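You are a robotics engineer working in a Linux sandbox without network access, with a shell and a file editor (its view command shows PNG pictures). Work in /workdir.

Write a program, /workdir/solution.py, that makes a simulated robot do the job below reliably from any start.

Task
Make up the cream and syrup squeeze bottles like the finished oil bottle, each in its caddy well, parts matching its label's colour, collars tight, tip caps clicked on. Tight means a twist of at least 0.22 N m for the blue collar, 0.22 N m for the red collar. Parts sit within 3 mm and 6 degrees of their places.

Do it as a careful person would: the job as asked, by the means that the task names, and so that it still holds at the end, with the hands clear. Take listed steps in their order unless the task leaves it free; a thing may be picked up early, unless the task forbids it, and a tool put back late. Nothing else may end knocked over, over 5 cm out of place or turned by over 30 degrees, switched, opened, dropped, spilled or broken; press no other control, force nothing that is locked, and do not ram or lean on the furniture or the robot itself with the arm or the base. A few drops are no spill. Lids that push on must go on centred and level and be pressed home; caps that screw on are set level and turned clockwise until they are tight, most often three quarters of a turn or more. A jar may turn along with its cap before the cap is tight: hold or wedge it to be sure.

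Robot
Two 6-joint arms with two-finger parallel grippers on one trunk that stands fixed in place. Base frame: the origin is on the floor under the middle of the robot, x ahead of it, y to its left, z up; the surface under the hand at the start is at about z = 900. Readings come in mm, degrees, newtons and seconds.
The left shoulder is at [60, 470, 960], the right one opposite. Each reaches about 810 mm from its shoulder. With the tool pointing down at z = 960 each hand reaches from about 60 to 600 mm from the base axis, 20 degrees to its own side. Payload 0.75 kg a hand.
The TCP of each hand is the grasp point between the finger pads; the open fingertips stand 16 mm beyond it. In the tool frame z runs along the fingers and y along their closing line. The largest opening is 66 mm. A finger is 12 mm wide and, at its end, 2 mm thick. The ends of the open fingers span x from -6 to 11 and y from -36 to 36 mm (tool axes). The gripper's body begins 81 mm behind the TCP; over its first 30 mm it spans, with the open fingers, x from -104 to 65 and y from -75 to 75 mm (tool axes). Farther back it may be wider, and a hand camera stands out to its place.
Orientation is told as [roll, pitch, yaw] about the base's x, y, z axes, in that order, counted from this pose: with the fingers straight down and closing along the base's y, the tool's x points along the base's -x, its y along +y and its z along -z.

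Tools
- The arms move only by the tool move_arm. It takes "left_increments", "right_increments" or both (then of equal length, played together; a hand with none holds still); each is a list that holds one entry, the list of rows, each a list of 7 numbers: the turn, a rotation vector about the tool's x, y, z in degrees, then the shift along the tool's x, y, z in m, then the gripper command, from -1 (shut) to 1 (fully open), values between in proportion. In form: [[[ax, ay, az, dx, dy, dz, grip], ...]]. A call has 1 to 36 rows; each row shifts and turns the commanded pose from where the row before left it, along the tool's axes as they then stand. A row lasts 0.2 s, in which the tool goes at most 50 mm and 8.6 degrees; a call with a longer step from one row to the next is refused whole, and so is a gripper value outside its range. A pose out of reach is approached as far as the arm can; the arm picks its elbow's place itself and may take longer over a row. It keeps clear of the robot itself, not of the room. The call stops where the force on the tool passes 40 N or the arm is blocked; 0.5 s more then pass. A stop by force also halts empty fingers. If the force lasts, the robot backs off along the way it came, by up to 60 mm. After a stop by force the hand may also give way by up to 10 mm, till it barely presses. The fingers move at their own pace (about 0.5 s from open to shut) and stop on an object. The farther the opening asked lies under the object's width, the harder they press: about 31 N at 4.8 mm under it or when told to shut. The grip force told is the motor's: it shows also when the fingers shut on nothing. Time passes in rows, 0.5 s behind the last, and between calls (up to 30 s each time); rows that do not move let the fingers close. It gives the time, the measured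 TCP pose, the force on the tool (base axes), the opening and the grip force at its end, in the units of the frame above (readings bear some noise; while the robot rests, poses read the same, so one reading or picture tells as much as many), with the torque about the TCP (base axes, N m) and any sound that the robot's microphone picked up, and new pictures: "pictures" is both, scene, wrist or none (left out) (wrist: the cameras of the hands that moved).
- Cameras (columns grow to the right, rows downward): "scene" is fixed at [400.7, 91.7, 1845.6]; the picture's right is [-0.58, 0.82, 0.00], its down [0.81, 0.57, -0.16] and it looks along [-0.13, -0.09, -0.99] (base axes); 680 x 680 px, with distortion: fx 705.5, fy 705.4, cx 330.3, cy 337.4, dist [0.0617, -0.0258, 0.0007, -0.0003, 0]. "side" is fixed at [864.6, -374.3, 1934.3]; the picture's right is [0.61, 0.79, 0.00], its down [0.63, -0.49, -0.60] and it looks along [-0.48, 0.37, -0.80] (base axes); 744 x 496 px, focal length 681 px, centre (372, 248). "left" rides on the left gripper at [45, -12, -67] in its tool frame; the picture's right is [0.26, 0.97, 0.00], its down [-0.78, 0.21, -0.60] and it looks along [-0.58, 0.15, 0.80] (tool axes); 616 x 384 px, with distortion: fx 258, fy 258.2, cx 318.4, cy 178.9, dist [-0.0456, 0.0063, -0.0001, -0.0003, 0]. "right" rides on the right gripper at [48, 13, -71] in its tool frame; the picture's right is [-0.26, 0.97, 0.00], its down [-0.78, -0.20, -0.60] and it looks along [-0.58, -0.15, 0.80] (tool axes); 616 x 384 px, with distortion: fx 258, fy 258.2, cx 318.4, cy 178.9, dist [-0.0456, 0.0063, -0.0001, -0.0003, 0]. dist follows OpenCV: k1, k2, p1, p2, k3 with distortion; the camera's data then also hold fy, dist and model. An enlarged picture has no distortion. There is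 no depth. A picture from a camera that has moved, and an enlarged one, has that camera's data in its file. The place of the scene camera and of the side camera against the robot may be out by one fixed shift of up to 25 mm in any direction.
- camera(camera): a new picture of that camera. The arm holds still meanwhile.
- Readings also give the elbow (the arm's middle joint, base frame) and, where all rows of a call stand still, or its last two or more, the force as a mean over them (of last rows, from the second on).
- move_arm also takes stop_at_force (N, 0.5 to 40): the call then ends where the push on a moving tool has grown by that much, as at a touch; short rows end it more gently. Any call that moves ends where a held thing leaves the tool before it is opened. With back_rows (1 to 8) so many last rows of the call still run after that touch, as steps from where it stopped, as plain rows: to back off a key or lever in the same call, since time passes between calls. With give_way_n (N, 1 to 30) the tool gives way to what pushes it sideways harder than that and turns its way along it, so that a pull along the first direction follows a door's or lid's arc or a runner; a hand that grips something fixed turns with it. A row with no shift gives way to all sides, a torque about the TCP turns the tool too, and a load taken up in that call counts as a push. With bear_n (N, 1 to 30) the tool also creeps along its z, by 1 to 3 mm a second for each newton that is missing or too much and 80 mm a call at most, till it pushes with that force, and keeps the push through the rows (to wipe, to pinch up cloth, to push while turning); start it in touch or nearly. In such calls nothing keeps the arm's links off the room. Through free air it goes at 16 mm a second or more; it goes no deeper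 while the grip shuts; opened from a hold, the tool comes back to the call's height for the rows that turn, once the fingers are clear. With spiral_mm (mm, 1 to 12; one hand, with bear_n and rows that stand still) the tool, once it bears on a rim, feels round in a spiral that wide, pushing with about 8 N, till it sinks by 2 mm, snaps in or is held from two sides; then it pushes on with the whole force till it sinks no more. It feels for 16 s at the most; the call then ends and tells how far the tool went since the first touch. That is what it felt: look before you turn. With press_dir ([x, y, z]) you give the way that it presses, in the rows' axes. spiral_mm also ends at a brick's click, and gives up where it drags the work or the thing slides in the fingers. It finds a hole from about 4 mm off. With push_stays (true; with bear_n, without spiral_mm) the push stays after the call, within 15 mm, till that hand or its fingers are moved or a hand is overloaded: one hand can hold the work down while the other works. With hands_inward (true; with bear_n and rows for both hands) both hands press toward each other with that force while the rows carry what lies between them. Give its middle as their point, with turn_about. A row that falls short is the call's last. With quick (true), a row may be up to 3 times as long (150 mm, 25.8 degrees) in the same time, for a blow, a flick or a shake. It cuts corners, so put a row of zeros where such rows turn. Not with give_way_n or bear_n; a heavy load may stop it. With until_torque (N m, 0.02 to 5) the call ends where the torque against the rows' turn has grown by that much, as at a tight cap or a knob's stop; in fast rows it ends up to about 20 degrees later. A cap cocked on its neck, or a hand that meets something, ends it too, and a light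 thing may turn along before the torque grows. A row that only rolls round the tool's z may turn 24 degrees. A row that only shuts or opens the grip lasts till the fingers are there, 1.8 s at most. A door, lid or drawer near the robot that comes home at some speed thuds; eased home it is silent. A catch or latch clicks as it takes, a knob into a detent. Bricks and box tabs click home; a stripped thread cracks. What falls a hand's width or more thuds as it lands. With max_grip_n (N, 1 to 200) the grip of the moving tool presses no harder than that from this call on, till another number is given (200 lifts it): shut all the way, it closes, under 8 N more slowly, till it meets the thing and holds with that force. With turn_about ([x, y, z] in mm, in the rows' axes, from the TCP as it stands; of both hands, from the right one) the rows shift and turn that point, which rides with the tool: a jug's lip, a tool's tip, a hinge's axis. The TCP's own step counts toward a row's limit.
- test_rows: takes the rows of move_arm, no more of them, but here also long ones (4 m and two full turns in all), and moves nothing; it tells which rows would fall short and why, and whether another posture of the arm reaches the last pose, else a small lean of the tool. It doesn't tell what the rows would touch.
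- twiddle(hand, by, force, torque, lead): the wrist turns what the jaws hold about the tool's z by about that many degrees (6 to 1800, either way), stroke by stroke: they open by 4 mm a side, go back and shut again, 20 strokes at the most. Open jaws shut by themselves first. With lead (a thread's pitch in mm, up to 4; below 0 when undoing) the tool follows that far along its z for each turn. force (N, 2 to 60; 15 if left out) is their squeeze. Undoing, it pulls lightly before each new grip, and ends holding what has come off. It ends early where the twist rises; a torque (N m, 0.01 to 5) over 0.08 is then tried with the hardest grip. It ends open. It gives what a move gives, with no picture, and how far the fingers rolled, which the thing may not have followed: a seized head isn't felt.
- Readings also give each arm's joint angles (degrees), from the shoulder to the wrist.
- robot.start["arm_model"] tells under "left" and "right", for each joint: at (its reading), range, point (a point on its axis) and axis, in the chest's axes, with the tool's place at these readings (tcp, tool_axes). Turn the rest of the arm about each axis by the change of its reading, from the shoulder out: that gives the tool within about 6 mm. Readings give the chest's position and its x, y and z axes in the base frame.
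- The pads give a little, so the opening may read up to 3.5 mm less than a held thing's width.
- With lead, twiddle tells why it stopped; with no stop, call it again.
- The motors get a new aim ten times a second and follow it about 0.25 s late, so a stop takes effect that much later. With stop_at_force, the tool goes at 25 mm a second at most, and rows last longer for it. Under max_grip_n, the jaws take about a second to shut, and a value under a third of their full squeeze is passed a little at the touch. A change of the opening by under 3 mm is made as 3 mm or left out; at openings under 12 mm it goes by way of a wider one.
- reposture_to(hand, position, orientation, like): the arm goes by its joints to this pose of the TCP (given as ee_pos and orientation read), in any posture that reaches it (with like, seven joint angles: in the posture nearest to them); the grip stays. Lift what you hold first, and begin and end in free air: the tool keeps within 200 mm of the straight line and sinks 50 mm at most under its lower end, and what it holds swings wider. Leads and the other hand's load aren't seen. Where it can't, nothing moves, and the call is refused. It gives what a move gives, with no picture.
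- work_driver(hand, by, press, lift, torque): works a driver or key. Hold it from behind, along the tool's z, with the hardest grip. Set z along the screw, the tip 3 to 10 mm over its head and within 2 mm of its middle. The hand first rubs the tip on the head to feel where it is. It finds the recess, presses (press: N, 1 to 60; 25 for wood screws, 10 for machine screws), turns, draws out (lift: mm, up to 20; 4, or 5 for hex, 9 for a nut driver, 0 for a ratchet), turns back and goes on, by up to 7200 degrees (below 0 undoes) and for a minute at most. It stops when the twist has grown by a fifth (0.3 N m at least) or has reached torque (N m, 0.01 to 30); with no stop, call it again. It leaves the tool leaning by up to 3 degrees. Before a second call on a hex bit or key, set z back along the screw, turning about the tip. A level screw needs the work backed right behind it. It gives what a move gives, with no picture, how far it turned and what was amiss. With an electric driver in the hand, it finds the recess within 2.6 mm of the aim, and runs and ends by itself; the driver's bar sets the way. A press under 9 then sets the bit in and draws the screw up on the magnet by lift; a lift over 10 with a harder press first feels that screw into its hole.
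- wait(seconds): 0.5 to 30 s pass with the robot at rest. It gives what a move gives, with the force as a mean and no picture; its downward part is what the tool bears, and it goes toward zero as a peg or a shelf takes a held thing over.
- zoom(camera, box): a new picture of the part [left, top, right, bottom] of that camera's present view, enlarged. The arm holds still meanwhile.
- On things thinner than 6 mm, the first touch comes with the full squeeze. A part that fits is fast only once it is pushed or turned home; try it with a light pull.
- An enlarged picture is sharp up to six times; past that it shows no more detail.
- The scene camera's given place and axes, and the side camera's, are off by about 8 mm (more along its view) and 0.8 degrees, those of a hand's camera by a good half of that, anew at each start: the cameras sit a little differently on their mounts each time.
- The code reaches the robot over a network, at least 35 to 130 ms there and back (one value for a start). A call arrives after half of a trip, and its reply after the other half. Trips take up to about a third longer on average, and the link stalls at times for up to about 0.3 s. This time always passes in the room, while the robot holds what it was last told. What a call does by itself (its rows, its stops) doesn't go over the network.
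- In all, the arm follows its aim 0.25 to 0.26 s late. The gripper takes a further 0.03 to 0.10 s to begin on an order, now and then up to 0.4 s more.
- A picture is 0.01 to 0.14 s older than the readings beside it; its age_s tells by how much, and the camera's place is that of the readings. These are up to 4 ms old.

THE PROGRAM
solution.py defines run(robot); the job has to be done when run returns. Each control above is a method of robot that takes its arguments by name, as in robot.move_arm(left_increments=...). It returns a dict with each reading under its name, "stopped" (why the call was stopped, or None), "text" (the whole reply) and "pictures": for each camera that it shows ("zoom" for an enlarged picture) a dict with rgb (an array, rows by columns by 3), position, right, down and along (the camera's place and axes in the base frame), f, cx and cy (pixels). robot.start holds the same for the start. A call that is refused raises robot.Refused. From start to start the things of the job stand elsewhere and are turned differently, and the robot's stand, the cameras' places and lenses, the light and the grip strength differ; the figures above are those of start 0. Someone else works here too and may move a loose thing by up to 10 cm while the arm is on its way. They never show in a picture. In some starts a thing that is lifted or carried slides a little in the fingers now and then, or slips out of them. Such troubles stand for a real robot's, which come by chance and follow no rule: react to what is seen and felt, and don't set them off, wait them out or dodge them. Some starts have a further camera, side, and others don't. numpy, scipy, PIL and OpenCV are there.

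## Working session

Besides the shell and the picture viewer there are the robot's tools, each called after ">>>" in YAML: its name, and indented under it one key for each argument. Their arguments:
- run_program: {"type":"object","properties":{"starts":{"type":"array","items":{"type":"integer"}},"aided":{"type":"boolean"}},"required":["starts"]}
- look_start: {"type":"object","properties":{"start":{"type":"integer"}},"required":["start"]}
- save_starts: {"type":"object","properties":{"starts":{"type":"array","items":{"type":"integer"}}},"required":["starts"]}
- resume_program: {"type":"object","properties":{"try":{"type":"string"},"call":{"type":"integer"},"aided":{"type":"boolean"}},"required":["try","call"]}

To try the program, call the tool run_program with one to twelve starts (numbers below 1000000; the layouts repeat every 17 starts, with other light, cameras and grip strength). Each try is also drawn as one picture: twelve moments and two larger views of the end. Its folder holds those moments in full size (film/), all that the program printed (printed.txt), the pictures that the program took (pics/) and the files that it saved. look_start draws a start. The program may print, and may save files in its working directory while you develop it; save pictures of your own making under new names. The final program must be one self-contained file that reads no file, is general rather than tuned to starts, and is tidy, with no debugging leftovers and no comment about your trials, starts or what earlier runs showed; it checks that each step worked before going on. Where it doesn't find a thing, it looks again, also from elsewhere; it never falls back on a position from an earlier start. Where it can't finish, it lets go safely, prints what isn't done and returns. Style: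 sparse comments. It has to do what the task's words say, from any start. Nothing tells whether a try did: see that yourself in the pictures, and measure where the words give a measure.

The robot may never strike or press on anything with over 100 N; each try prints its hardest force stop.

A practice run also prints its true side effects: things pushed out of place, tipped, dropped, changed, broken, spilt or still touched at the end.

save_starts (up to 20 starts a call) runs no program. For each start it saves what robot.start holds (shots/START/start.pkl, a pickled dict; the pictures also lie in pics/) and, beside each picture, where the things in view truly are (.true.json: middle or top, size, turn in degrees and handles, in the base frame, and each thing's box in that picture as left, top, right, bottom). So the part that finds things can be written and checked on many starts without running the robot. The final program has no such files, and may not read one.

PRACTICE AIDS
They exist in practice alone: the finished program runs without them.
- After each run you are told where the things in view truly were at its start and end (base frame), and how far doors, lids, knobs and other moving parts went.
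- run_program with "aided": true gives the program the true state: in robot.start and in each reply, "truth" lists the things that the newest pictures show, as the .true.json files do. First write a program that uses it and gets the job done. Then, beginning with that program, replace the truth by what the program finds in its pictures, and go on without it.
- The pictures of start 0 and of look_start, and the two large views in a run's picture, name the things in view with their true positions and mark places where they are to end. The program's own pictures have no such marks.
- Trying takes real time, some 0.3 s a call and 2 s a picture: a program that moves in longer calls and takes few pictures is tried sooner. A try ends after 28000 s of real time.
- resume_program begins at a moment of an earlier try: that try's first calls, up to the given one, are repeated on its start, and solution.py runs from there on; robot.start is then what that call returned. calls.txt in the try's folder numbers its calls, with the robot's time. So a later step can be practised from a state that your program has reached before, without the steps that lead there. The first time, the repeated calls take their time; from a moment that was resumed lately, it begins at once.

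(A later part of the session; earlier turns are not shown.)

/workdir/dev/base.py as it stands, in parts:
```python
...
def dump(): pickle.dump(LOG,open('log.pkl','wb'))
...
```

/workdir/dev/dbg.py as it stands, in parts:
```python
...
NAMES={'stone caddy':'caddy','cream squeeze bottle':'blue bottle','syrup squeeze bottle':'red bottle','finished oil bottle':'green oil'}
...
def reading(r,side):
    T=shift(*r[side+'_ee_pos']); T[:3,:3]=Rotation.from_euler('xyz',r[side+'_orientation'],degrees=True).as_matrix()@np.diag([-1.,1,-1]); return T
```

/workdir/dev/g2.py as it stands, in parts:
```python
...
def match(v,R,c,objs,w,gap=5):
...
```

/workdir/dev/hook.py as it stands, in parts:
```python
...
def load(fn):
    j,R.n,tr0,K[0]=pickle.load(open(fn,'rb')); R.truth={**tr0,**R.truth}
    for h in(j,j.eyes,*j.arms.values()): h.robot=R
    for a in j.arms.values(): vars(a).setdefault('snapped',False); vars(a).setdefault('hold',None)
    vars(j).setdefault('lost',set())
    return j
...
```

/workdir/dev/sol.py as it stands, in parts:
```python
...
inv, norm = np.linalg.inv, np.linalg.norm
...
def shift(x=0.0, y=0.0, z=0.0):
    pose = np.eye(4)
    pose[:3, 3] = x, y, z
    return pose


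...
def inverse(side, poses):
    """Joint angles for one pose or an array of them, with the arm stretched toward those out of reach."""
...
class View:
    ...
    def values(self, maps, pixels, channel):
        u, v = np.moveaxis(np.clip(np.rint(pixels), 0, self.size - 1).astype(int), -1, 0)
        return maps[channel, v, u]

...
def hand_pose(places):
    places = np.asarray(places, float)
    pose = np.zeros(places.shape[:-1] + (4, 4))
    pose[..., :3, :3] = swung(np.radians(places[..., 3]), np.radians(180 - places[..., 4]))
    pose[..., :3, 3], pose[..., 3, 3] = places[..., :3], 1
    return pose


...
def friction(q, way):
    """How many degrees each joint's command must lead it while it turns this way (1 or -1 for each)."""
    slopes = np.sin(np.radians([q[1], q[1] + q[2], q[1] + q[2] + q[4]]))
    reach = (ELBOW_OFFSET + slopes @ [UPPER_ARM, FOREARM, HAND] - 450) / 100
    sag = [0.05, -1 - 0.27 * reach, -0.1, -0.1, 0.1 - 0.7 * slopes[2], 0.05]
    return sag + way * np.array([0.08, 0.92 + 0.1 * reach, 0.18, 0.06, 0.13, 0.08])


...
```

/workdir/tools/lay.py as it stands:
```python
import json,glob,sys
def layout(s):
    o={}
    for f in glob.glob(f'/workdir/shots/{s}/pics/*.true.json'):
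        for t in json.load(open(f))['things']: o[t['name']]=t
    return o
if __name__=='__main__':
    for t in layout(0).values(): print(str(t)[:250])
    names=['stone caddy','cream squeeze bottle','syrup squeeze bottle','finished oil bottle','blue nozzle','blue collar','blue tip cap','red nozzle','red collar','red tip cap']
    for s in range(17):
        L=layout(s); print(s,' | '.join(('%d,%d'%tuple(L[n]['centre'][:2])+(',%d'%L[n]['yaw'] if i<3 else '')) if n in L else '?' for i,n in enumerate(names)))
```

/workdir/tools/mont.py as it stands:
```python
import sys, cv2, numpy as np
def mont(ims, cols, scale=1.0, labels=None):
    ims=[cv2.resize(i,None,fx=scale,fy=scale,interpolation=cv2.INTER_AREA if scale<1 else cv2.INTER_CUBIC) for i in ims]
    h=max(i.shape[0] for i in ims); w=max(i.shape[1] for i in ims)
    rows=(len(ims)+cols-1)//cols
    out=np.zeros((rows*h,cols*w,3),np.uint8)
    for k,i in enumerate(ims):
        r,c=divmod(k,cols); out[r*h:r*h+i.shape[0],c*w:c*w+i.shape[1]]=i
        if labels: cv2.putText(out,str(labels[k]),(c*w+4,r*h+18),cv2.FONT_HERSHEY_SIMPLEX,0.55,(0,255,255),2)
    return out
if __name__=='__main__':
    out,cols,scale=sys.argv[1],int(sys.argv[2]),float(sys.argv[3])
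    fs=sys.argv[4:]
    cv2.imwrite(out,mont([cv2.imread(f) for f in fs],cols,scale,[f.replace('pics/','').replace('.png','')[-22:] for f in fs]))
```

View /workdir/view/a.png

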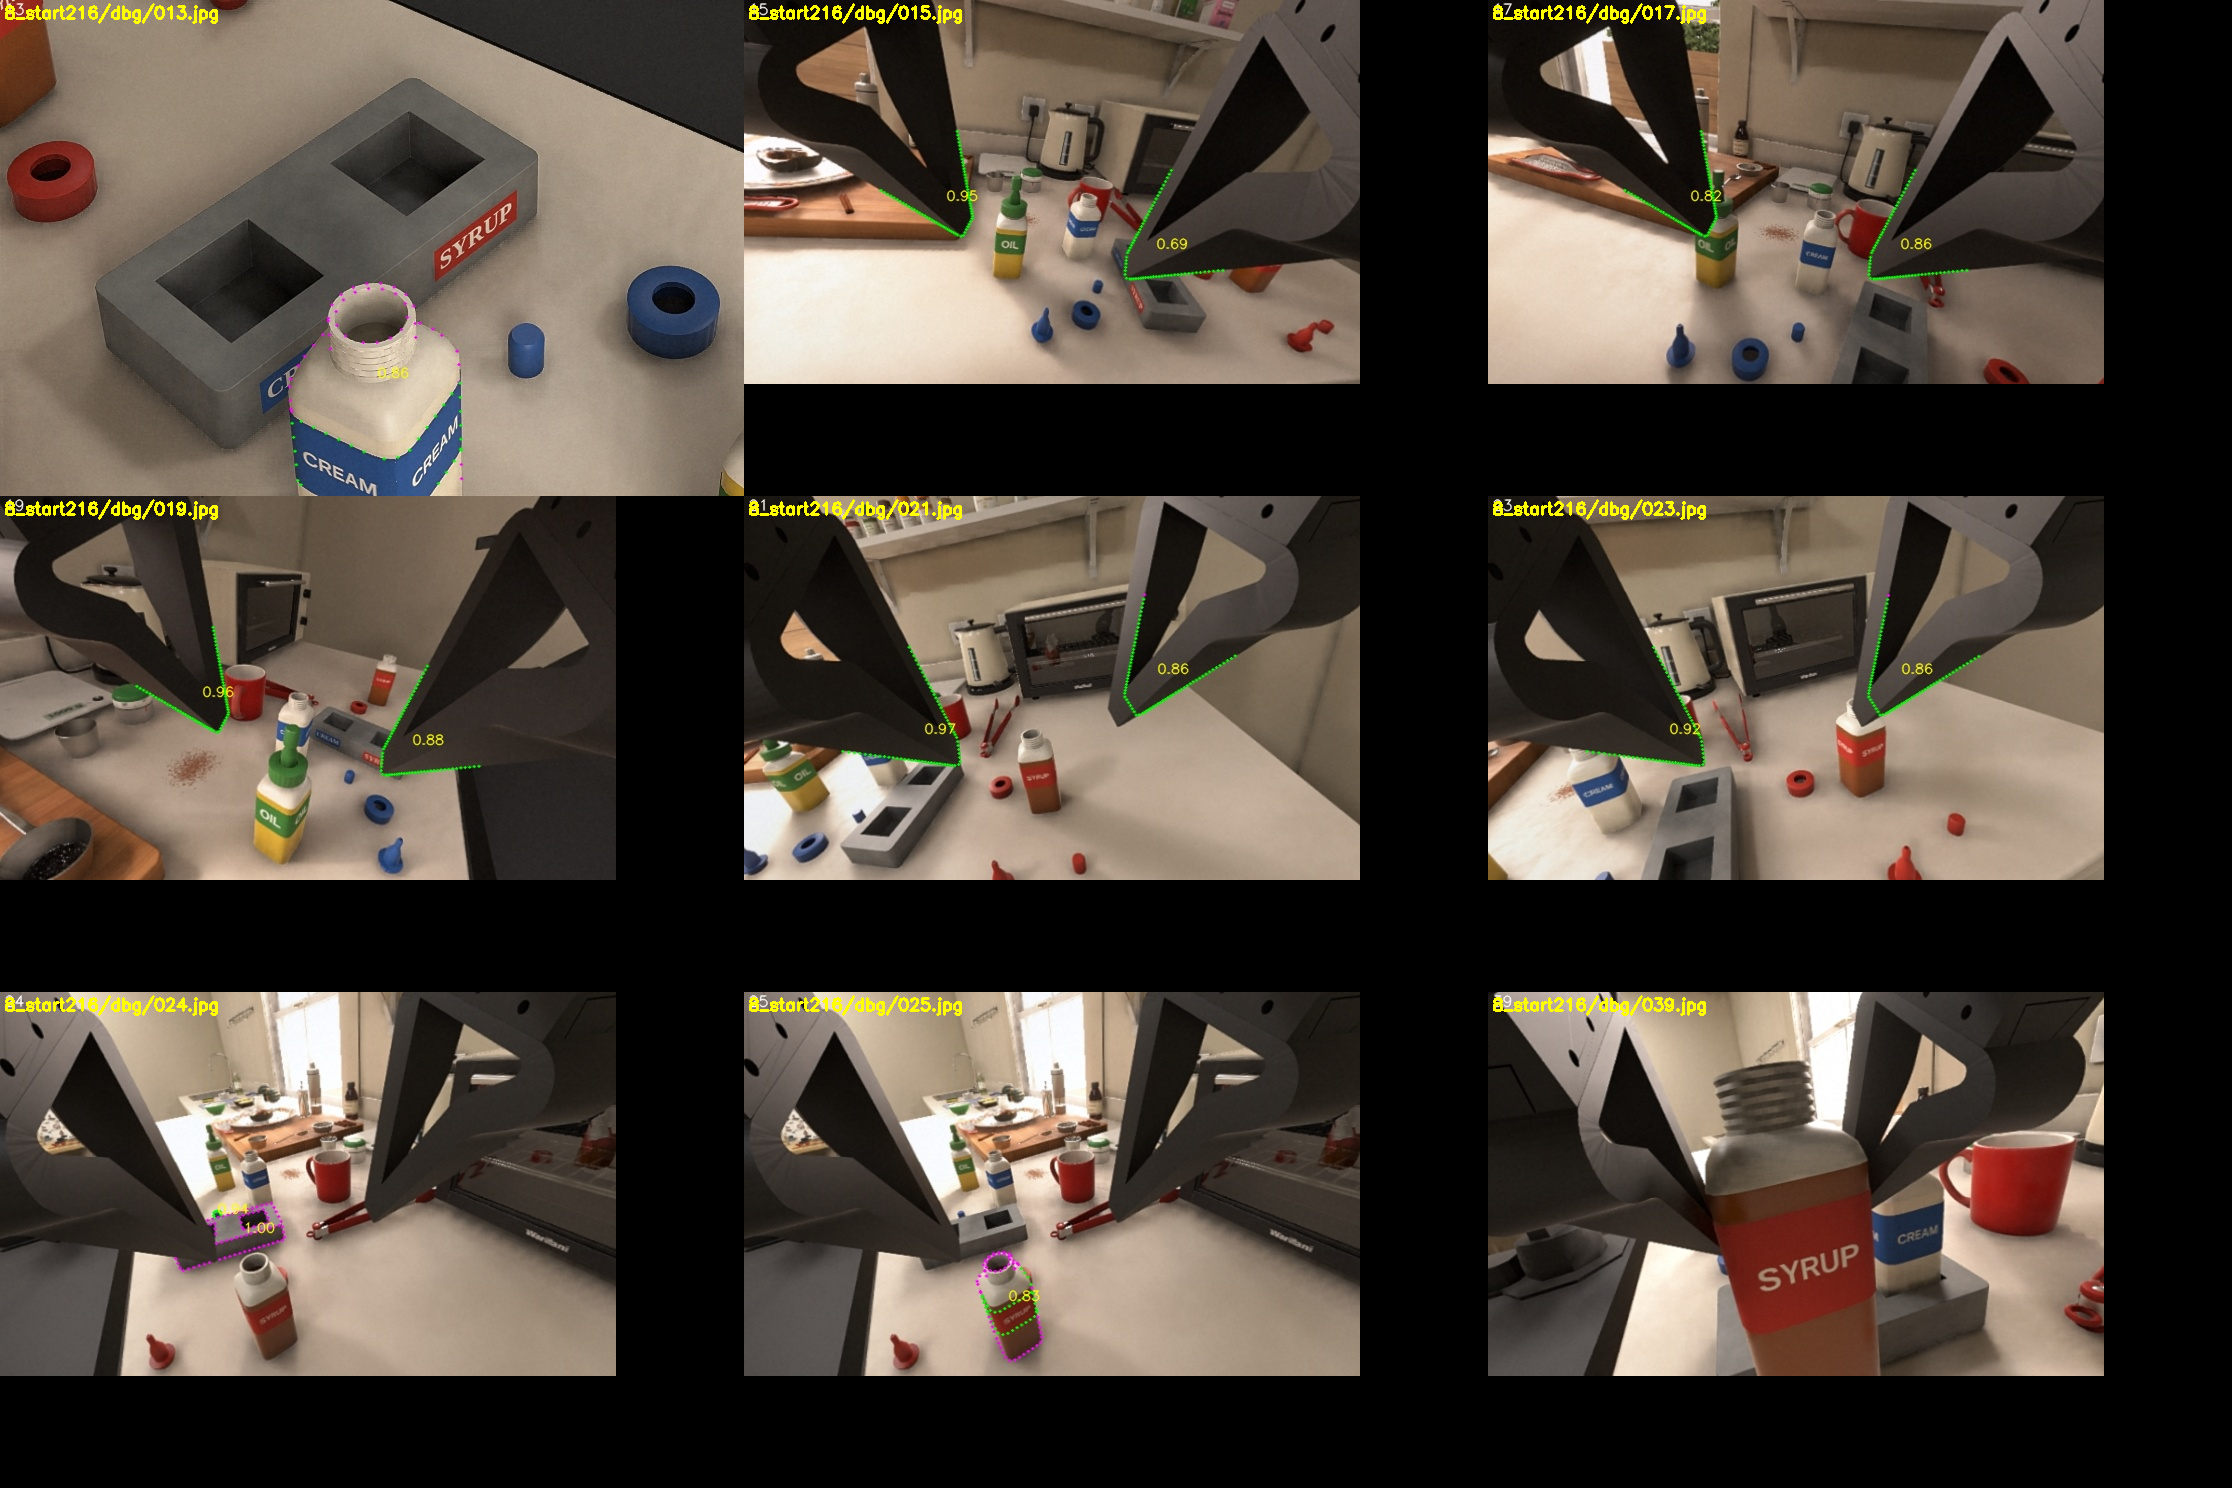

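```bash
cd /workdir; grep -E '^\[(29[6-9]|30[0-9]|31[0-6]) ' runs/018_start210/log.txt | cut -c1-200; echo; grep -E '^\[(49[6-9]|50[0-9]|51[0-6]) ' runs/018_start209/log.txt | cut -c1-200; python3 - <<'EOF'
import pickle
L=pickle.load(open('/workdir/runs/018_start210/log.pkl','rb')); print([L[k][2].get('left_grip_width') for k in range(303,310)])
L=pickle.load(open('/workdir/runs/018_start216/log.pkl','rb')); print([L[k][2].get('right_grip_width') for k in (338,353,367,381)])
EOF
python3 tools/mont.py view/a.png 3 1 runs/018_start209/dbg/{118,119,120,122,134,135}.jpg
```

```text
[298 502s]     l 38 [ 425.8  -34.6 1008.7  -54.1   49. ] miss [-3.91 -1.77 -6.95] turn 0.8 F [-0.3  0.5  2.4] Tz -0.02 w38.0 -++--+ 
[299 502s]   pic78 left ccad:1.00/0.3 rcol:0.93/0.3 rnoz:0.90/0.4 S1 
[299 502s]     red nozzle in None local [ 482.98 -113.48  900.  ] lean 0.0 | at [ 482.98 -113.48  900.  ] lean 0.0 | true [481.0, -111.0] z900.0 yaw 49 tilt 0
[300 505s]     l 8 [459.  -80.4 959.5 -54.1  49. ] miss [-0.06 -1.52  0.39] turn 0.2 F [-8.2 12.1 -1.3] Tz 0.00 w38.0 ++-+++ 
[301 505s]   pic79 left rcol:0.98/0.3 rnoz:0.96/0.3 S1 
[301 505s]     red nozzle in None local [ 483.02 -113.29  900.  ] lean 0.0 | at [ 483.02 -113.29  900.  ] lean 0.0 | true [481.0, -111.0] z900.0 yaw 49 tilt 0
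[302 507s]     l 3 [470.1 -95.5 943.1 -54.1  49. ] miss [-1.08  0.34  0.27] turn 0.1 F [-9.5 12.3 -0.5] Tz -0.01 w38.0 ++-++- 
[303 508s]     l 2 [ 475.4 -102.8  935.3  -54.1   49. ] miss [-0.   -0.55  0.18] turn 0.1 F [-8.7 14.3 -1.4] Tz -0.03 w38.0 ++-++- 
[304 509s]     l 1 [ 478.9 -107.7  930.   -54.1   49. ] miss [-0.57  1.   -0.18] turn 0.1 F [-10.2  14.4  -0.4] Tz 0.01 w38.0 ++-++- 
[305 510s]     l 1 [ 478.9 -107.7  930.   -54.1   49. ] miss [ 0.49  2.02 -1.21] turn 0.9 F [-11.2  14.3  -0.6] Tz -0.02 w38.0 -+-++- 
[306 511s]     l 1 [ 478.9 -107.7  930.   -54.1   49. ] miss [ 0.57 -0.67  9.49] turn 0.7 F [  9.9 -15.2  -1.9] Tz -0.04 w38.0 --+--+ 
[307 512s] TROUBLE the fingers did not close on the red nozzle
[310 526s]     l 52 [ 230.  450. 1160.    0.   10.] miss [2.31 1.11 5.16] turn 0.6 F [ 4.2 -2.7  5.1] Tz 0.01 w42.9 --++-- 
[311 526s]   pic80 scene ccad:0.91/0.4 goil:0.94/0.1 bcol:0.88/0.8 rcol:0.97/0.1 bnoz:0.89/0.8 bbot:0.90/0.4 rbot:0.90/0.6 bcap:0.99/1.1 rcap:1.00/0.1 S17 
[312 526s]   pic81 confirm scene red nozzle [ 484.4  -112.09  900.  ] True 0.98
[312 526s] == transfer red nozzle {'cost': 13.5, 'side': 'left', 'grip': 22, 'tilt': 49.0, 'take': -53.9, 'put': -43.8, 'spot': None} (checkpoint 312) real 934s cpu 97s pics 78
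[315 539s]     l 38 [ 426.7  -33.6 1008.7  -53.9   49. ] miss [-5.3  -3.51 -4.  ] turn 0.9 F [ 0.  -0.9  4.7] Tz 0.01 w37.7 -++--+ 
[316 539s]   pic82 left ccad:1.00/0.4 rcol:0.94/0.3 rnoz:0.94/0.3 S1 
[316 539s]     red nozzle in None local [ 484.17 -112.08  900.  ] lean 0.0 | at [ 484.17 -112.08  900.  ] lean 0.0 | true [483.0, -110.0] z900.0 yaw 49 tilt 0

[496 769s]     l 2 [425.3 233.9 929.5 -32.9  28. ] miss [0.84 0.3  0.3 ] turn 0.3 F [-5.4  3.3  1.5] Tz 0.03 w36.8 ++-+-- 
[497 770s]     l 1 [428.4 231.9 922.5 -32.9  28. ] miss [-1.66  0.22 -0.46] turn 0.5 F [-3.6  1.4  2.3] Tz 0.03 w36.8 -+---- 
[498 771s]     l 1 [428.4 231.9 922.5 -32.9  28. ] miss [-0.46 -0.91  0.62] turn 0.3 F [-6.2  4.2 -1.3] Tz -0.01 w36.8 ++--+- 
[500 774s]     l 5 [428.4 231.9 947.5 -32.9  28. ] miss [0.37 0.02 0.44] turn 0.2 F [ 0.6  0.4 -5.6] Tz -0.04 w13.6 +--++- 
[501 774s]   pic116 left ccad:0.63/0.2 bcol:0.89/0.2 bbot:0.90/0.2 rcap:0.85/0.6 S3 
[501 774s]     red cap in left tool local [ 6.27 -0.06 20.67] lean 153.1 | at [431.58 229.61 926.11] lean 1.3 | true [430.0, 229.0] z926.0 yaw 69 tilt 1
[502 779s]     l 10 [ 442.8  183.5 1114.1  -36.9   26.9] miss [ 0.49 -1.41  0.02] turn 0.3 F [-6.9  7.  -5.8] Tz -0.03 w13.6 ++--+- 
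[503 779s]   pic117 left ccad:0.78/0.8 bcol:0.92/0.7 rcol:0.94/0.6 bnoz:0.85/0.7 bbot:0.82/0.8 rbot:0.71/0.7 bcap:0.78/0.6 rcap:0.76/0.5 S5 
[503 779s]     red cap in left tool local [ 6.42  0.17 20.22] lean 154.4 | at [ 444.89  183.48 1093.2 ] lean 1.8 | true [444.0, 182.0] z1092.0 yaw 65 tilt 1
[503 779s]     red nozzle in red bottle local [  0.26   0.08 114.78] lean 0.2 | at [ 484.88  150.5  1023.27] lean 0.9 | true [484.0, 150.0] z1023.0 yaw 170 tilt 0
[504 783s]     l 7 [ 483.2  152.8 1108.9  -36.9   25.5] miss [ 0.06  0.38 -0.14] turn 0.3 F [-8.9  6.8 -6.7] Tz 0.00 w13.6 ++--++ 
[505 783s]   pic118 left ccad:0.94/0.6 bcol:1.00/0.5 rcol:0.92/0.6 bbot:0.83/0.5 bcap:0.94/0.5 rcap:0.88/0.6 S5 FAILED {'red nozzle': 0.24}
[505 783s]   pic119 retrace left red nozzle True 0.61
[505 783s]     red cap in left tool local [ 6.17  0.07 20.7 ] lean 154.4 | at [ 486.17  150.83 1087.38] lean 0.5 | true [485.0, 150.0] z1087.0 yaw 65 tilt 2
[505 783s]     red nozzle in red bottle local [  4.5    4.74 123.2 ] lean 8.6 | at [ 479.76  146.98 1031.78] lean 9.1 | true [484.0, 150.0] z1023.0 yaw 170 tilt 0
[506 786s]     l 2 [ 475.3  158.1 1111.   -36.9   25.6] miss [-2.49  1.89 -1.59] turn 0.2 F [10.2 -8.8  4. ] Tz -0.03 w13.6 +-+--+ 
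[507 786s]   pic120 left ccad:1.00/0.1 bcol:0.93/0.1 rcol:0.97/0.1 bbot:0.85/0.1 bcap:1.00/0.2 rcap:0.86/0.1 S2 FAILED {'red nozzle': 0.55}
[507 786s]     red cap in left tool local [ 6.14  0.04 20.73] lean 154.2 | at [ 480.46  154.06 1091.12] lean 0.2 | true [479.0, 153.0] z1091.0 yaw 65 tilt 2
[508 788s]     l 1 [ 475.3  157.5 1107.   -36.9   25.8] miss [ 0.01 -0.21 -0.26] turn 0.1 F [10.  -7.9  4.3] Tz 0.02 w13.6 +-+--- 
[509 789s]     l 1 [ 475.4  157.1 1104.1  -36.9   25.8] miss [-0.55 -0.16 -0.65] turn 0.3 F [10.4 -7.9  5.9] Tz -0.01 w13.6 +-+--+ 
[510 791s]     l 3 [ 475.6  155.8 1096.2  -36.9   25.8] miss [ 1.15 -0.28 -1.52] turn 0.2 F [ 9.5 -7.3  5.9] Tz -0.01 w13.6 +-+--+ T
[511 792s]     l 2 [ 475.7  155.1 1091.7  -36.9   25.8] miss [ 0.72 -0.49 -2.58] turn 0.4 F [10.4 -7.1  6.1] Tz -0.02 w13.6 +-++-+ T
[512 793s]     l 2 [ 475.9  154.4 1087.3  -36.9   25.8] miss [ 0.16  0.34 -6.99] turn 0.9 F [ 7.5 -6.6  5.6] Tz -0.03 w13.6 +-++-+ T
[513 793s]   pic121 left ccad:1.00/0.7 bcol:0.88/0.4 rcol:0.98/0.5 bnoz:0.73/0.4 bbot:0.93/0.6 rbot:1.00/0.8 bcap:1.00/0.4 rcap:0.78/0.2 S2 FAILED {'red nozzle': 0.52}
[513 793s]     red cap in left tool local [ 6.21  0.04 20.59] lean 154.6 | at [ 478.36  152.11 1073.27] lean 1.6 | true [477.0, 151.0] z1073.0 yaw 65 tilt 1
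[514 797s]     l 5 [ 475.9  154.4 1116.9  -36.9   25.8] miss [0.16 0.54 4.4 ] turn 0.3 F [-9.8  8.1 -7. ] Tz -0.01 w13.6 ++--+- 
[515 799s]     l 1 [ 475.8  158.5 1116.9  -36.9   25.3] miss [1.19 1.54 1.15] turn 0.6 F [-9.4  7.5 -7.4] Tz 0.01 w13.6 -+-++- 
[516 799s]   pic122 left ccad:1.00/0.5 bcol:0.78/0.4 rcol:0.91/0.4 bbot:0.83/0.5 rbot:1.00/0.5 bcap:1.00/0.4 rcap:0.88/0.2 S2 FAILED {'red nozzle': 0.64}
[516 799s]   pic123 retrace left red nozzle False 0.55
[516 799s]     red cap in left tool local [ 6.11  0.06 20.76] lean 154.5 | at [ 477.01  155.19 1094.31] lean 0.9 | true [476.0, 154.0] z1094.0 yaw 65 tilt 3
[516 799s]     red nozzle in red bottle local [  4.55   4.78 123.23] lean 8.6 | at [ 479.73  146.72 1031.79] lean 9.0 | true [484.0, 150.0] z1023.0 yaw 170 tilt 0
[38.0, 38.0, 38.0, 26.8, 42.9, 42.9, 42.9]
[25.5, 26.4, 24.9, 26.1]
```

View /workdir/view/a.png

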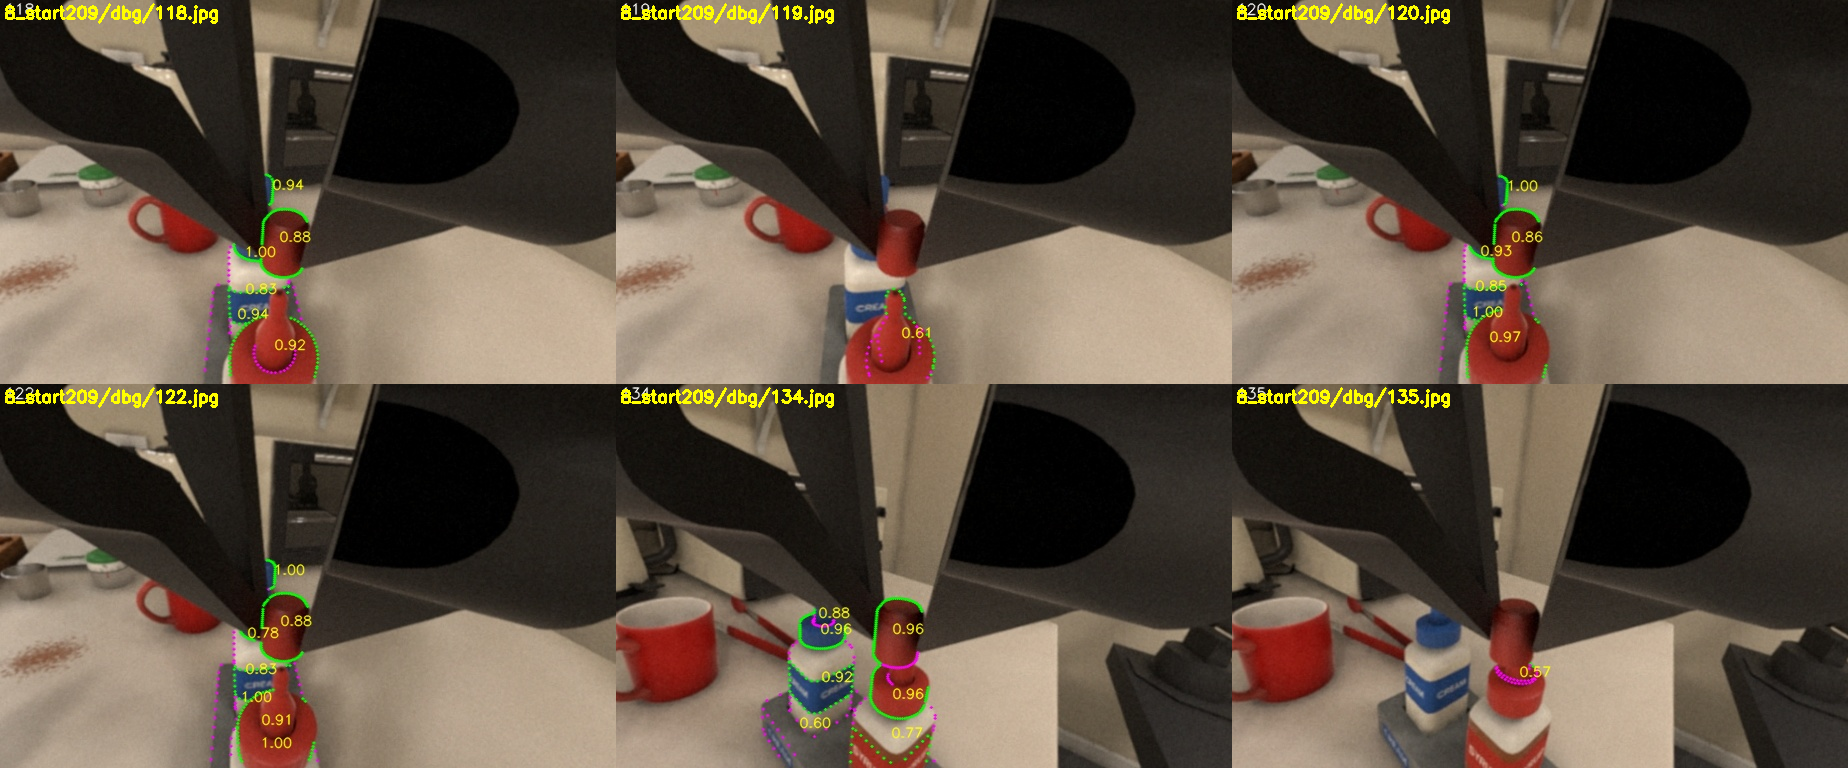

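```bash
cd /workdir/dev; cat > m1.py <<'EOF'
from dbg import *
import glob,re,collections
def moves(pat):
    out=[]
    for f in sorted(glob.glob('/workdir/runs/%s/log.txt'%pat)):
        last={}
        for l in open(f):
            m=re.match(r'\[(\d+) \d+s\]     ([lr]) (\d+) \[(.*?)\] miss \[(.*?)\] turn (\S+) F \[(.*?)\] Tz (\S+) w(\S+) ([+-]{6}) (T?)',l)
            if 'bear' in l: last={}
            if not m: continue
            side={'l':'left','r':'right'}[m[2]]; p=np.array(m[4].split(),float)
            d=dict(f=f[-16:-8],n=int(m[1]),side=side,rows=int(m[3]),place=p,miss=np.array(m[5].split(),float),way=m[10],T=bool(m[11]),q=inverse(side,hand_pose(p)),w=float(m[9]),prev=last.get(side))
            last[side]=d
            if d['prev']: out.append(d)
    return out
if __name__=='__main__':
  for pat in sys.argv[1:]:
    M=moves(pat); print(pat,len(M)); G=collections.defaultdict(list)
    for d in M:
        if d['T'] or d['prev']['T']: continue
        G[(d['prev']['way'][1]+d['way'][1],'1' if d['rows']==1 else '2-4' if d['rows']<5 else '5-12' if d['rows']<13 else 'long','far' if d['q'][2]<62 else 'near')].append(d['miss'])
    for k in sorted(G): a=np.array(G[k]); print(k,len(a),'z mean %.1f sd %.1f range %.1f %.1f | lateral rms %.1f max %.1f'%(a[:,2].mean(),a[:,2].std(),a[:,2].min(),a[:,2].max(),np.sqrt((a[:,:2]**2).sum(1).mean()),norm(a[:,:2],axis=1).max()))
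EOF
python3 m1.py '018*'; python3 m1.py '017*' | grep -E "long|5-12"
```

```text
018* 3610
('++', '1', 'far') 306 z mean -0.3 sd 1.4 range -7.7 5.8 | lateral rms 1.1 max 5.0
('++', '1', 'near') 416 z mean -0.1 sd 1.3 range -4.2 3.4 | lateral rms 1.0 max 4.3
('++', '2-4', 'far') 181 z mean -0.8 sd 1.4 range -5.0 3.6 | lateral rms 1.4 max 5.6
('++', '2-4', 'near') 338 z mean -0.1 sd 1.4 range -7.7 3.7 | lateral rms 1.3 max 4.2
('++', '5-12', 'far') 95 z mean 0.1 sd 1.5 range -3.2 7.3 | lateral rms 1.3 max 3.1
('++', '5-12', 'near') 79 z mean -0.4 sd 2.2 range -4.7 5.9 | lateral rms 1.8 max 3.9
('++', 'long', 'far') 71 z mean -0.2 sd 1.3 range -4.4 3.2 | lateral rms 1.2 max 3.8
('++', 'long', 'near') 113 z mean 0.7 sd 1.3 range -2.2 4.6 | lateral rms 1.5 max 4.2
('+-', '1', 'far') 34 z mean 0.5 sd 2.5 range -6.8 9.5 | lateral rms 1.2 max 2.2
('+-', '1', 'near') 28 z mean -0.4 sd 1.7 range -5.4 2.4 | lateral rms 1.1 max 2.0
('+-', '2-4', 'far') 34 z mean -0.6 sd 2.1 range -4.6 3.9 | lateral rms 1.5 max 2.9
('+-', '2-4', 'near') 175 z mean -1.0 sd 1.4 range -6.0 3.5 | lateral rms 1.4 max 3.3
('+-', '5-12', 'far') 16 z mean -0.4 sd 5.7 range -11.7 7.8 | lateral rms 1.7 max 3.1
('+-', '5-12', 'near') 83 z mean 3.0 sd 3.7 range -4.3 13.1 | lateral rms 1.4 max 3.3
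('+-', 'long', 'far') 9 z mean -6.8 sd 5.9 range -15.8 3.5 | lateral rms 1.5 max 1.9
('+-', 'long', 'near') 42 z mean -1.3 sd 3.0 range -7.0 6.5 | lateral rms 2.1 max 5.5
('-+', '1', 'far') 2 z mean 0.2 sd 1.4 range -1.2 1.7 | lateral rms 0.5 max 0.8
('-+', '1', 'near') 15 z mean -0.8 sd 1.2 range -3.6 1.0 | lateral rms 1.5 max 3.9
('-+', '2-4', 'far') 13 z mean -0.6 sd 0.6 range -1.6 0.6 | lateral rms 1.0 max 2.0
('-+', '2-4', 'near') 187 z mean -1.1 sd 1.4 range -7.8 4.1 | lateral rms 1.3 max 4.1
('-+', '5-12', 'far') 15 z mean 0.1 sd 1.9 range -4.1 3.2 | lateral rms 1.8 max 3.3
('-+', '5-12', 'near') 123 z mean 0.4 sd 2.3 range -6.7 6.2 | lateral rms 2.0 max 4.7
('-+', 'long', 'far') 11 z mean 1.9 sd 2.2 range -2.4 4.6 | lateral rms 2.0 max 3.7
('-+', 'long', 'near') 88 z mean -1.6 sd 2.8 range -8.3 5.7 | lateral rms 2.6 max 6.4
('--', '1', 'far') 58 z mean -0.2 sd 2.2 range -6.5 6.2 | lateral rms 1.1 max 2.6
('--', '1', 'near') 221 z mean -0.8 sd 1.0 range -3.5 3.7 | lateral rms 1.1 max 3.2
('--', '2-4', 'far') 49 z mean 0.4 sd 2.3 range -4.4 8.8 | lateral rms 1.1 max 2.3
('--', '2-4', 'near') 309 z mean -1.0 sd 1.9 range -7.8 4.6 | lateral rms 1.4 max 3.6
('--', '5-12', 'far') 8 z mean 0.1 sd 6.5 range -14.4 8.8 | lateral rms 2.2 max 4.0
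('--', '5-12', 'near') 29 z mean -0.6 sd 2.0 range -4.1 7.0 | lateral rms 1.5 max 3.3
('--', 'long', 'far') 2 z mean -2.1 sd 1.9 range -3.9 -0.2 | lateral rms 2.2 max 2.4
('--', 'long', 'near') 84 z mean -1.4 sd 3.3 range -10.6 5.3 | lateral rms 2.6 max 5.6
('++', '5-12', 'far') 30 z mean 0.9 sd 2.9 range -5.6 6.7 | lateral rms 1.4 max 3.1
('++', '5-12', 'near') 34 z mean -0.3 sd 2.7 range -5.0 10.5 | lateral rms 2.0 max 4.1
('++', 'long', 'far') 78 z mean -0.4 sd 2.1 range -8.9 5.0 | lateral rms 1.2 max 3.4
('++', 'long', 'near') 36 z mean -0.2 sd 2.0 range -6.5 3.9 | lateral rms 1.7 max 5.0
('+-', '5-12', 'far') 21 z mean 0.7 sd 4.0 range -4.3 9.2 | lateral rms 1.7 max 4.0
('+-', '5-12', 'near') 64 z mean 1.9 sd 3.2 range -3.9 10.8 | lateral rms 1.6 max 3.9
('+-', 'long', 'far') 1 z mean -0.7 sd 0.0 range -0.7 -0.7 | lateral rms 7.6 max 7.6
('+-', 'long', 'near') 19 z mean -1.5 sd 2.1 range -6.2 2.5 | lateral rms 1.8 max 3.5
('-+', '5-12', 'far') 17 z mean 0.8 sd 2.4 range -3.5 5.9 | lateral rms 1.4 max 2.3
('-+', '5-12', 'near') 52 z mean -0.3 sd 2.5 range -8.6 5.9 | lateral rms 2.1 max 4.9
('-+', 'long', 'far') 6 z mean 1.2 sd 3.1 range -3.1 7.2 | lateral rms 3.3 max 4.2
('-+', 'long', 'near') 39 z mean -0.8 sd 2.6 range -7.2 3.9 | lateral rms 2.6 max 5.8
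('--', '5-12', 'far') 8 z mean -1.0 sd 1.5 range -2.9 1.0 | lateral rms 1.1 max 2.0
('--', '5-12', 'near') 45 z mean -2.6 sd 2.5 range -11.0 1.3 | lateral rms 2.0 max 3.8
('--', 'long', 'far') 2 z mean 2.5 sd 0.8 range 1.6 3.3 | lateral rms 4.5 max 4.8
('--', 'long', 'near') 36 z mean -0.5 sd 3.0 range -6.5 5.4 | lateral rms 2.5 max 4.6
```

```bash
cd /workdir/dev; cat > m2.py <<'EOF'
from m1 import *
rows=[]
for d in sorted(glob.glob('/workdir/runs/01[78]*')):
    L=pickle.load(open(d+'/log.pkl','rb')); j=pickle.load(open(d+'/ck_0.pkl','rb'))[0]; C={s:a.command.copy() for s,a in j.arms.items()}; Q={}; bad=set()
    for n,(k,kw,r) in enumerate(L,1):
        if k!='move_arm': continue
        s='left' if 'left_increments' in kw else 'right'
        for row in kw[s+'_increments'][0]:
            T=shift(*np.array(row[3:6])*1000); T[:3,:3]=Rotation.from_rotvec(row[:3],degrees=True).as_matrix(); C[s]=C[s]@T
        if r['stopped'] or 'out of reach' in r['text']: bad.add(s)
        if s not in bad: Q[n]=inverse(s,C[s]),inverse(s,reading(r,s))
    for m in moves(os.path.basename(d)):
        if m['n'] in Q and not m['T'] and not m['prev']['T'] and m['prev']['n'] in Q: rows.append(dict(m,run=d[-12:]+m['side'],cmd=Q[m['n']][0],rd=Q[m['n']][1],dq=Q[m['n']][1]-Q[m['prev']['n']][1],prev=m['prev']['way']))
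pickle.dump(rows,open('m2.pkl','wb')); print(len(rows))
EOF
python3 m2.py; cat > m3.py <<'EOF'
from m1 import *
R=[r for r in pickle.load(open('m2.pkl','rb')) if not 45<r['w']<49 and not 26<r['w']<29]
def reach(q): return (ELBOW_OFFSET+np.sin(np.radians([q[1],q[1]+q[2],q[1]+q[2]+q[4]]))@[300,300,200]-450)/100
for j in (1,2):
  for w in '+-':
    sg=1 if w=='+' else -1
    S=[r for r in R if r['way'][j]==w and r['dq'][j]*sg>0.3]
    res=np.array([(r['cmd']-r['rd']-friction(r['rd'],sg))[j] for r in S]); runs=np.array([r['run'] for r in S])
    off={u:np.median(res[runs==u]) for u in set(runs)}; res-=np.array([off[u] for u in runs])
    x=np.array([reach(r['rd']) for r in S]); print('joint',j+1,w,len(S),'sd %.2f'%res.std(),'run offsets sd %.2f mean %.2f'%(np.std(list(off.values())),np.mean(list(off.values()))))
    for a in np.arange(-2.5,3,.5):
        k=(x>a)&(x<=a+.5)
        if k.sum()>3: print('   reach %.1f n%d mean %.2f sd %.2f'%(a+.25,k.sum(),res[k].mean(),res[k].std()))
    dq=np.array([abs(r['dq'][j])/r['rows'] for r in S])
    print('   by speed',[ '%.1f:%.2f/%.2f'%(a,res[(dq>a)&(dq<=b)].mean(),res[(dq>a)&(dq<=b)].std()) for a,b in((0,.3),(.3,.6),(.6,1),(1,1.5),(1.5,9)) if ((dq>a)&(dq<=b)).sum()>3])
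EOF
python3 m3.py
```

```text
4557
joint 2 + 1929 sd 0.25 run offsets sd 0.21 mean 0.06
   reach -2.2 n7 mean 0.20 sd 0.16
   reach -1.8 n60 mean -0.05 sd 0.20
   reach -1.2 n68 mean -0.10 sd 0.17
   reach -0.8 n96 mean -0.02 sd 0.18
   reach -0.2 n186 mean -0.05 sd 0.18
   reach 0.2 n188 mean 0.01 sd 0.17
   reach 0.8 n321 mean 0.02 sd 0.24
   reach 1.2 n513 mean 0.02 sd 0.25
   reach 1.8 n411 mean 0.01 sd 0.31
   reach 2.2 n63 mean -0.08 sd 0.33
   reach 2.8 n14 mean 0.02 sd 0.20
   by speed ['0.0:-0.14/0.22', '0.3:-0.01/0.27', '0.6:0.00/0.24', '1.0:-0.00/0.20', '1.5:0.04/0.27']
joint 2 - 1363 sd 0.30 run offsets sd 0.29 mean -0.01
   reach -2.2 n5 mean 0.53 sd 0.17
   reach -1.8 n15 mean 0.30 sd 0.20
   reach -1.2 n18 mean 0.26 sd 0.28
   reach -0.8 n31 mean 0.14 sd 0.21
   reach -0.2 n76 mean 0.06 sd 0.27
   reach 0.2 n112 mean 0.06 sd 0.20
   reach 0.8 n256 mean -0.04 sd 0.27
   reach 1.2 n449 mean -0.04 sd 0.22
   reach 1.8 n289 mean -0.08 sd 0.34
   reach 2.2 n9 mean -0.15 sd 0.28
   reach 2.8 n4 mean -0.17 sd 0.17
   by speed ['0.0:-0.01/0.21', '0.3:-0.03/0.30', '0.6:-0.03/0.24', '1.0:-0.00/0.28', '1.5:0.06/0.34']
joint 3 + 1564 sd 0.35 run offsets sd 0.34 mean 0.10
   reach -2.2 n5 mean -0.40 sd 0.23
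   reach -1.8 n33 mean -0.10 sd 0.20
   reach -1.2 n43 mean -0.08 sd 0.28
   reach -0.8 n60 mean -0.07 sd 0.25
   reach -0.2 n99 mean 0.00 sd 0.24
   reach 0.2 n111 mean -0.01 sd 0.29
   reach 0.8 n245 mean 0.04 sd 0.35
   reach 1.2 n525 mean 0.00 sd 0.34
   reach 1.8 n373 mean 0.09 sd 0.40
   reach 2.2 n18 mean 0.13 sd 0.57
   reach 2.8 n4 mean 0.55 sd 0.35
   by speed ['0.0:0.00/0.31', '0.3:0.01/0.36', '0.6:0.01/0.35', '1.0:-0.03/0.33', '1.5:0.04/0.37']
joint 3 - 1752 sd 0.42 run offsets sd 0.34 mean -0.25
   reach -1.8 n5 mean -0.18 sd 0.25
   reach -1.2 n17 mean -0.18 sd 0.19
   reach -0.8 n37 mean -0.09 sd 0.25
   reach -0.2 n128 mean -0.09 sd 0.29
   reach 0.2 n190 mean -0.09 sd 0.27
   reach 0.8 n348 mean -0.03 sd 0.38
   reach 1.2 n527 mean 0.04 sd 0.41
   reach 1.8 n405 mean 0.15 sd 0.48
   reach 2.2 n64 mean 0.31 sd 0.64
   reach 2.8 n17 mean 0.36 sd 0.63
   by speed ['0.0:0.15/0.43', '0.3:-0.00/0.38', '0.6:0.03/0.43', '1.0:0.03/0.46', '1.5:0.01/0.43']
```

```bash
cd /workdir/dev; python3 - <<'EOF'
from dbg import *
from lay import layout
import collections
s=pickle.load(open('/workdir/shots/0/start.pkl','rb')); print([j['range'] for j in s['arm_model']['left']['joints']] if 'joints' in s['arm_model']['left'] else s['arm_model']['left'])
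D=collections.defaultdict(list)
for k in range(17):
    L=layout(k); o=L['finished oil bottle']['centre']
    for n,t in L.items():
        if n not in NAMES: D[n].append((np.array(t['centre'])-[o[0],o[1],0],t.get('size'),t.get('foot_top_z')))
    print(k,o[:2],L['stone caddy']['centre'][:2],L['stone caddy']['yaw'],'side' in pickle.load(open('/workdir/shots/%d/start.pkl'%k,'rb'))['pictures'])
for n,v in D.items(): print(n,len(v),v[0])
EOF
```

```text
{'at': [59.61, 8.81, 0.0, 66.24, 0.0, 105.49, 59.49], 'range': [[-175.0, 175.0], [-104.0, 70.0], [0.0, 0.0], [2.0, 178.0], [-175.0, 175.0], [-105.0, 126.0], [-175.0, 175.0]], 'point': [[60.0, 470.0, -48.0], [60.0, 470.0, 0.0], [60.0, 470.0, 0.0], [113.0, 379.6, 287.3], [210.8, 212.9, 338.9], [259.6, 129.6, 364.7], [259.1, 130.4, 260.0]], 'axis': [[0.0, 0.0, -1.0], [0.8626, 0.5059, 0.0], [0.0, 0.0, 0.0], [0.8626, 0.5059, 0.0], [-0.4888, 0.8334, -0.258], [0.8626, 0.5059, 0.0001], [0.0047, -0.0081, 1.0]], 'slides': [False, False, False, False, False, False, False], 'tcp': [258.8, 131.2, 165.0], 'tool_axes': [[-1.0, 0.0012, 0.0039], [0.0012, 1.0, 0.0081], [-0.0039, 0.0081, -1.0]]}
0 [465.0, 342.0] [427.0, 89.0] -88.0 True
1 [465.0, 342.0] [486.0, 63.0] -88.0 True
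2 [465.0, 392.0] [444.0, 110.0] 86.0 True
3 [515.0, 192.0] [508.0, -30.0] -79.0 True
4 [515.0, 292.0] [465.0, 70.0] 104.0 True
5 [565.0, 392.0] [531.0, 139.0] 168.0 True
6 [515.0, 292.0] [477.0, 99.0] 162.0 True
7 [465.0, 192.0] [416.0, -7.0] -2.0 True
8 [465.0, 292.0] [445.0, 30.0] -90.0 True
9 [465.0, 342.0] [470.0, 37.0] -95.0 True
10 [465.0, 292.0] [445.0, 30.0] -90.0 True
11 [515.0, 192.0] [511.0, -60.0] 73.0 True
12 [465.0, 242.0] [422.0, -1.0] 172.0 True
13 [465.0, 392.0] [370.0, 168.0] -9.0 True
14 [465.0, 92.0] [401.0, -188.0] -82.0 True
15 [465.0, 292.0] [430.0, -5.0] -97.0 True
16 [465.0, 292.0] [449.0, 52.0] -72.0 True
top baking cabinet drawer 14 (array([  12., -512.,  779.]), None, None)
mug 11 (array([ 195., -202.,  947.]), [116.0, 78.0, 95.0], [900.0, 995.0])
steel vanilla cup 5 (array([150., 140., 953.]), [61.0, 59.0, 31.0], [938.0, 969.0])
cinnamon stick 3 (array([138., 295., 942.]), [78.0, 13.0, 8.0], [938.0, 946.0])
tasting spoon 1 (array([265., 136., 945.]), [140.0, 29.0, 14.0], [938.0, 952.0])
butcher block board 2 (array([309., 391., 919.]), [610.0, 456.0, 38.0], [900.0, 938.0])
tongs 4 (array([ 221., -313.,  915.]), [269.0, 45.0, 30.0], [900.0, 930.0])
```

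```bash
cd /workdir; for d in runs/01[2378]*; do echo -n "$(basename $d):$(ls $d/pics/000_side.png 2>/dev/null | wc -l) "; done; echo; grep -E '^\[(3[5-9]|4[0-9]|5[0-2]) ' runs/018_start217/log.txt | cut -c1-260
```

```text
012_start102:1 012_start103:1 012_start104:1 012_start105:1 012_start106:1 012_start107:1 012_start108:1 012_start109:1 012_start110:1 013_start111:1 013_start112:1 013_start113:1 013_start114:1 013_start115:1 013_start116:1 013_start117:1 013_start118:1 017_start205:1 017_start206:1 017_start208:1 017_start214:1 017_start215:1 017_start219:1 018_start206:1 018_start207:1 018_start208:1 018_start209:1 018_start210:1 018_start211:1 018_start212:1 018_start213:1 018_start216:1 018_start217:1 018_start218:1 018_start220:1 
[35 108s]     l 2 [ 304.2 -170.1  991.8  -84.7   49. ] miss [-0.11  0.8   0.15] turn 0.2 F [-7.7 17.1 -4.1] Tz 0.07 w66.0 ++--++ 
[36 109s]     l 1 [ 304.8 -176.2  986.5  -84.7   49. ] miss [ 0.25  0.07 -0.34] turn 0.4 F [-7.3 16.  -2.4] Tz 0.04 w66.0 ++--++ 
[38 113s]     l 5 [ 304.8 -176.2 1011.5  -84.7   49. ] miss [ 1.14 -0.21  7.79] turn 1.0 F [-1.8  3.7 -7.8] Tz 0.08 w46.7 +---++ 
[39 113s]   pic27 left rbot:0.84/2.2 S2 
[39 113s]     red bottle in left tool local [61.82 -0.06 60.69] lean 130.5 | at [ 303.69 -180.5   917.47] lean 1.4 | true [305.0, -184.0] z917.0 yaw 5 tilt 1
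[40 116s] !! stopped=stopped in row 4 (left hand): the held thing left the tool; the commanded pose is now the measured one | left joints allow a turn about the tool's z of: [150.0, -190.0] stopped in row 4 (left hand): the held thing left the tool; the comman
[40 116s] TROUBLE stopped in row 4 (left hand): the held thing left the tool; the commanded pose is now the measured one
[44 129s]     l 44 [ 230.  450. 1160.    0.   10.] miss [-0.32  2.06  2.7 ] turn 0.5 F [ 1.3 -1.4 -5.9] Tz 0.06 w16.0 ---++- 
[45 129s]   pic28 scene ccad:0.96/0.0 goil:0.84/0.0 bcol:0.94/0.1 rcol:0.91/0.1 bnoz:0.95/0.1 rnoz:0.95/0.1 bbot:0.91/0.0 bcap:1.00/0.0 rcap:1.00/0.1 S1 
[46 129s]   pic29 confirm scene red bottle [ 304.09 -183.34  900.  ] True 0.92
[46 129s] == transfer red bottle {'cost': 4.2, 'side': 'left', 'grip': 78.5, 'tilt': 49.0, 'take': -84.5, 'put': -9.3, 'spot': None} (checkpoint 46) real 284s cpu 43s pics 26
[49 142s]     l 36 [ 295.7  -84.9 1065.2  -84.5   49. ] miss [-2.3  -3.4  -2.57] turn 0.4 F [-4.7  8.6 -1.2] Tz -0.03 w65.8 -+-++- 
[50 142s]   pic30 left rnoz:1.00/0.2 rbot:0.89/0.8 S1 
[50 142s]     red bottle in None local [ 304.86 -182.49  900.  ] lean 0.0 | at [ 304.86 -182.49  900.  ] lean 0.0 | true [305.0, -184.0] z900.0 yaw 6 tilt 0
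[51 145s]     l 8 [ 300.9 -141.8 1016.   -84.4   49. ] miss [-1.65 -1.54  0.02] turn 0.5 F [-6.4 14.3 -2.6] Tz -0.12 w65.8 ++---+ 
[52 145s]   pic31 left rnoz:0.98/0.2 rbot:0.88/0.4 S2 
[52 145s]     red bottle in None local [ 304.64 -182.18  900.  ] lean 0.0 | at [ 304.64 -182.18  900.  ] lean 0.0 | true [305.0, -184.0] z900.0 yaw 6 tilt 0
```

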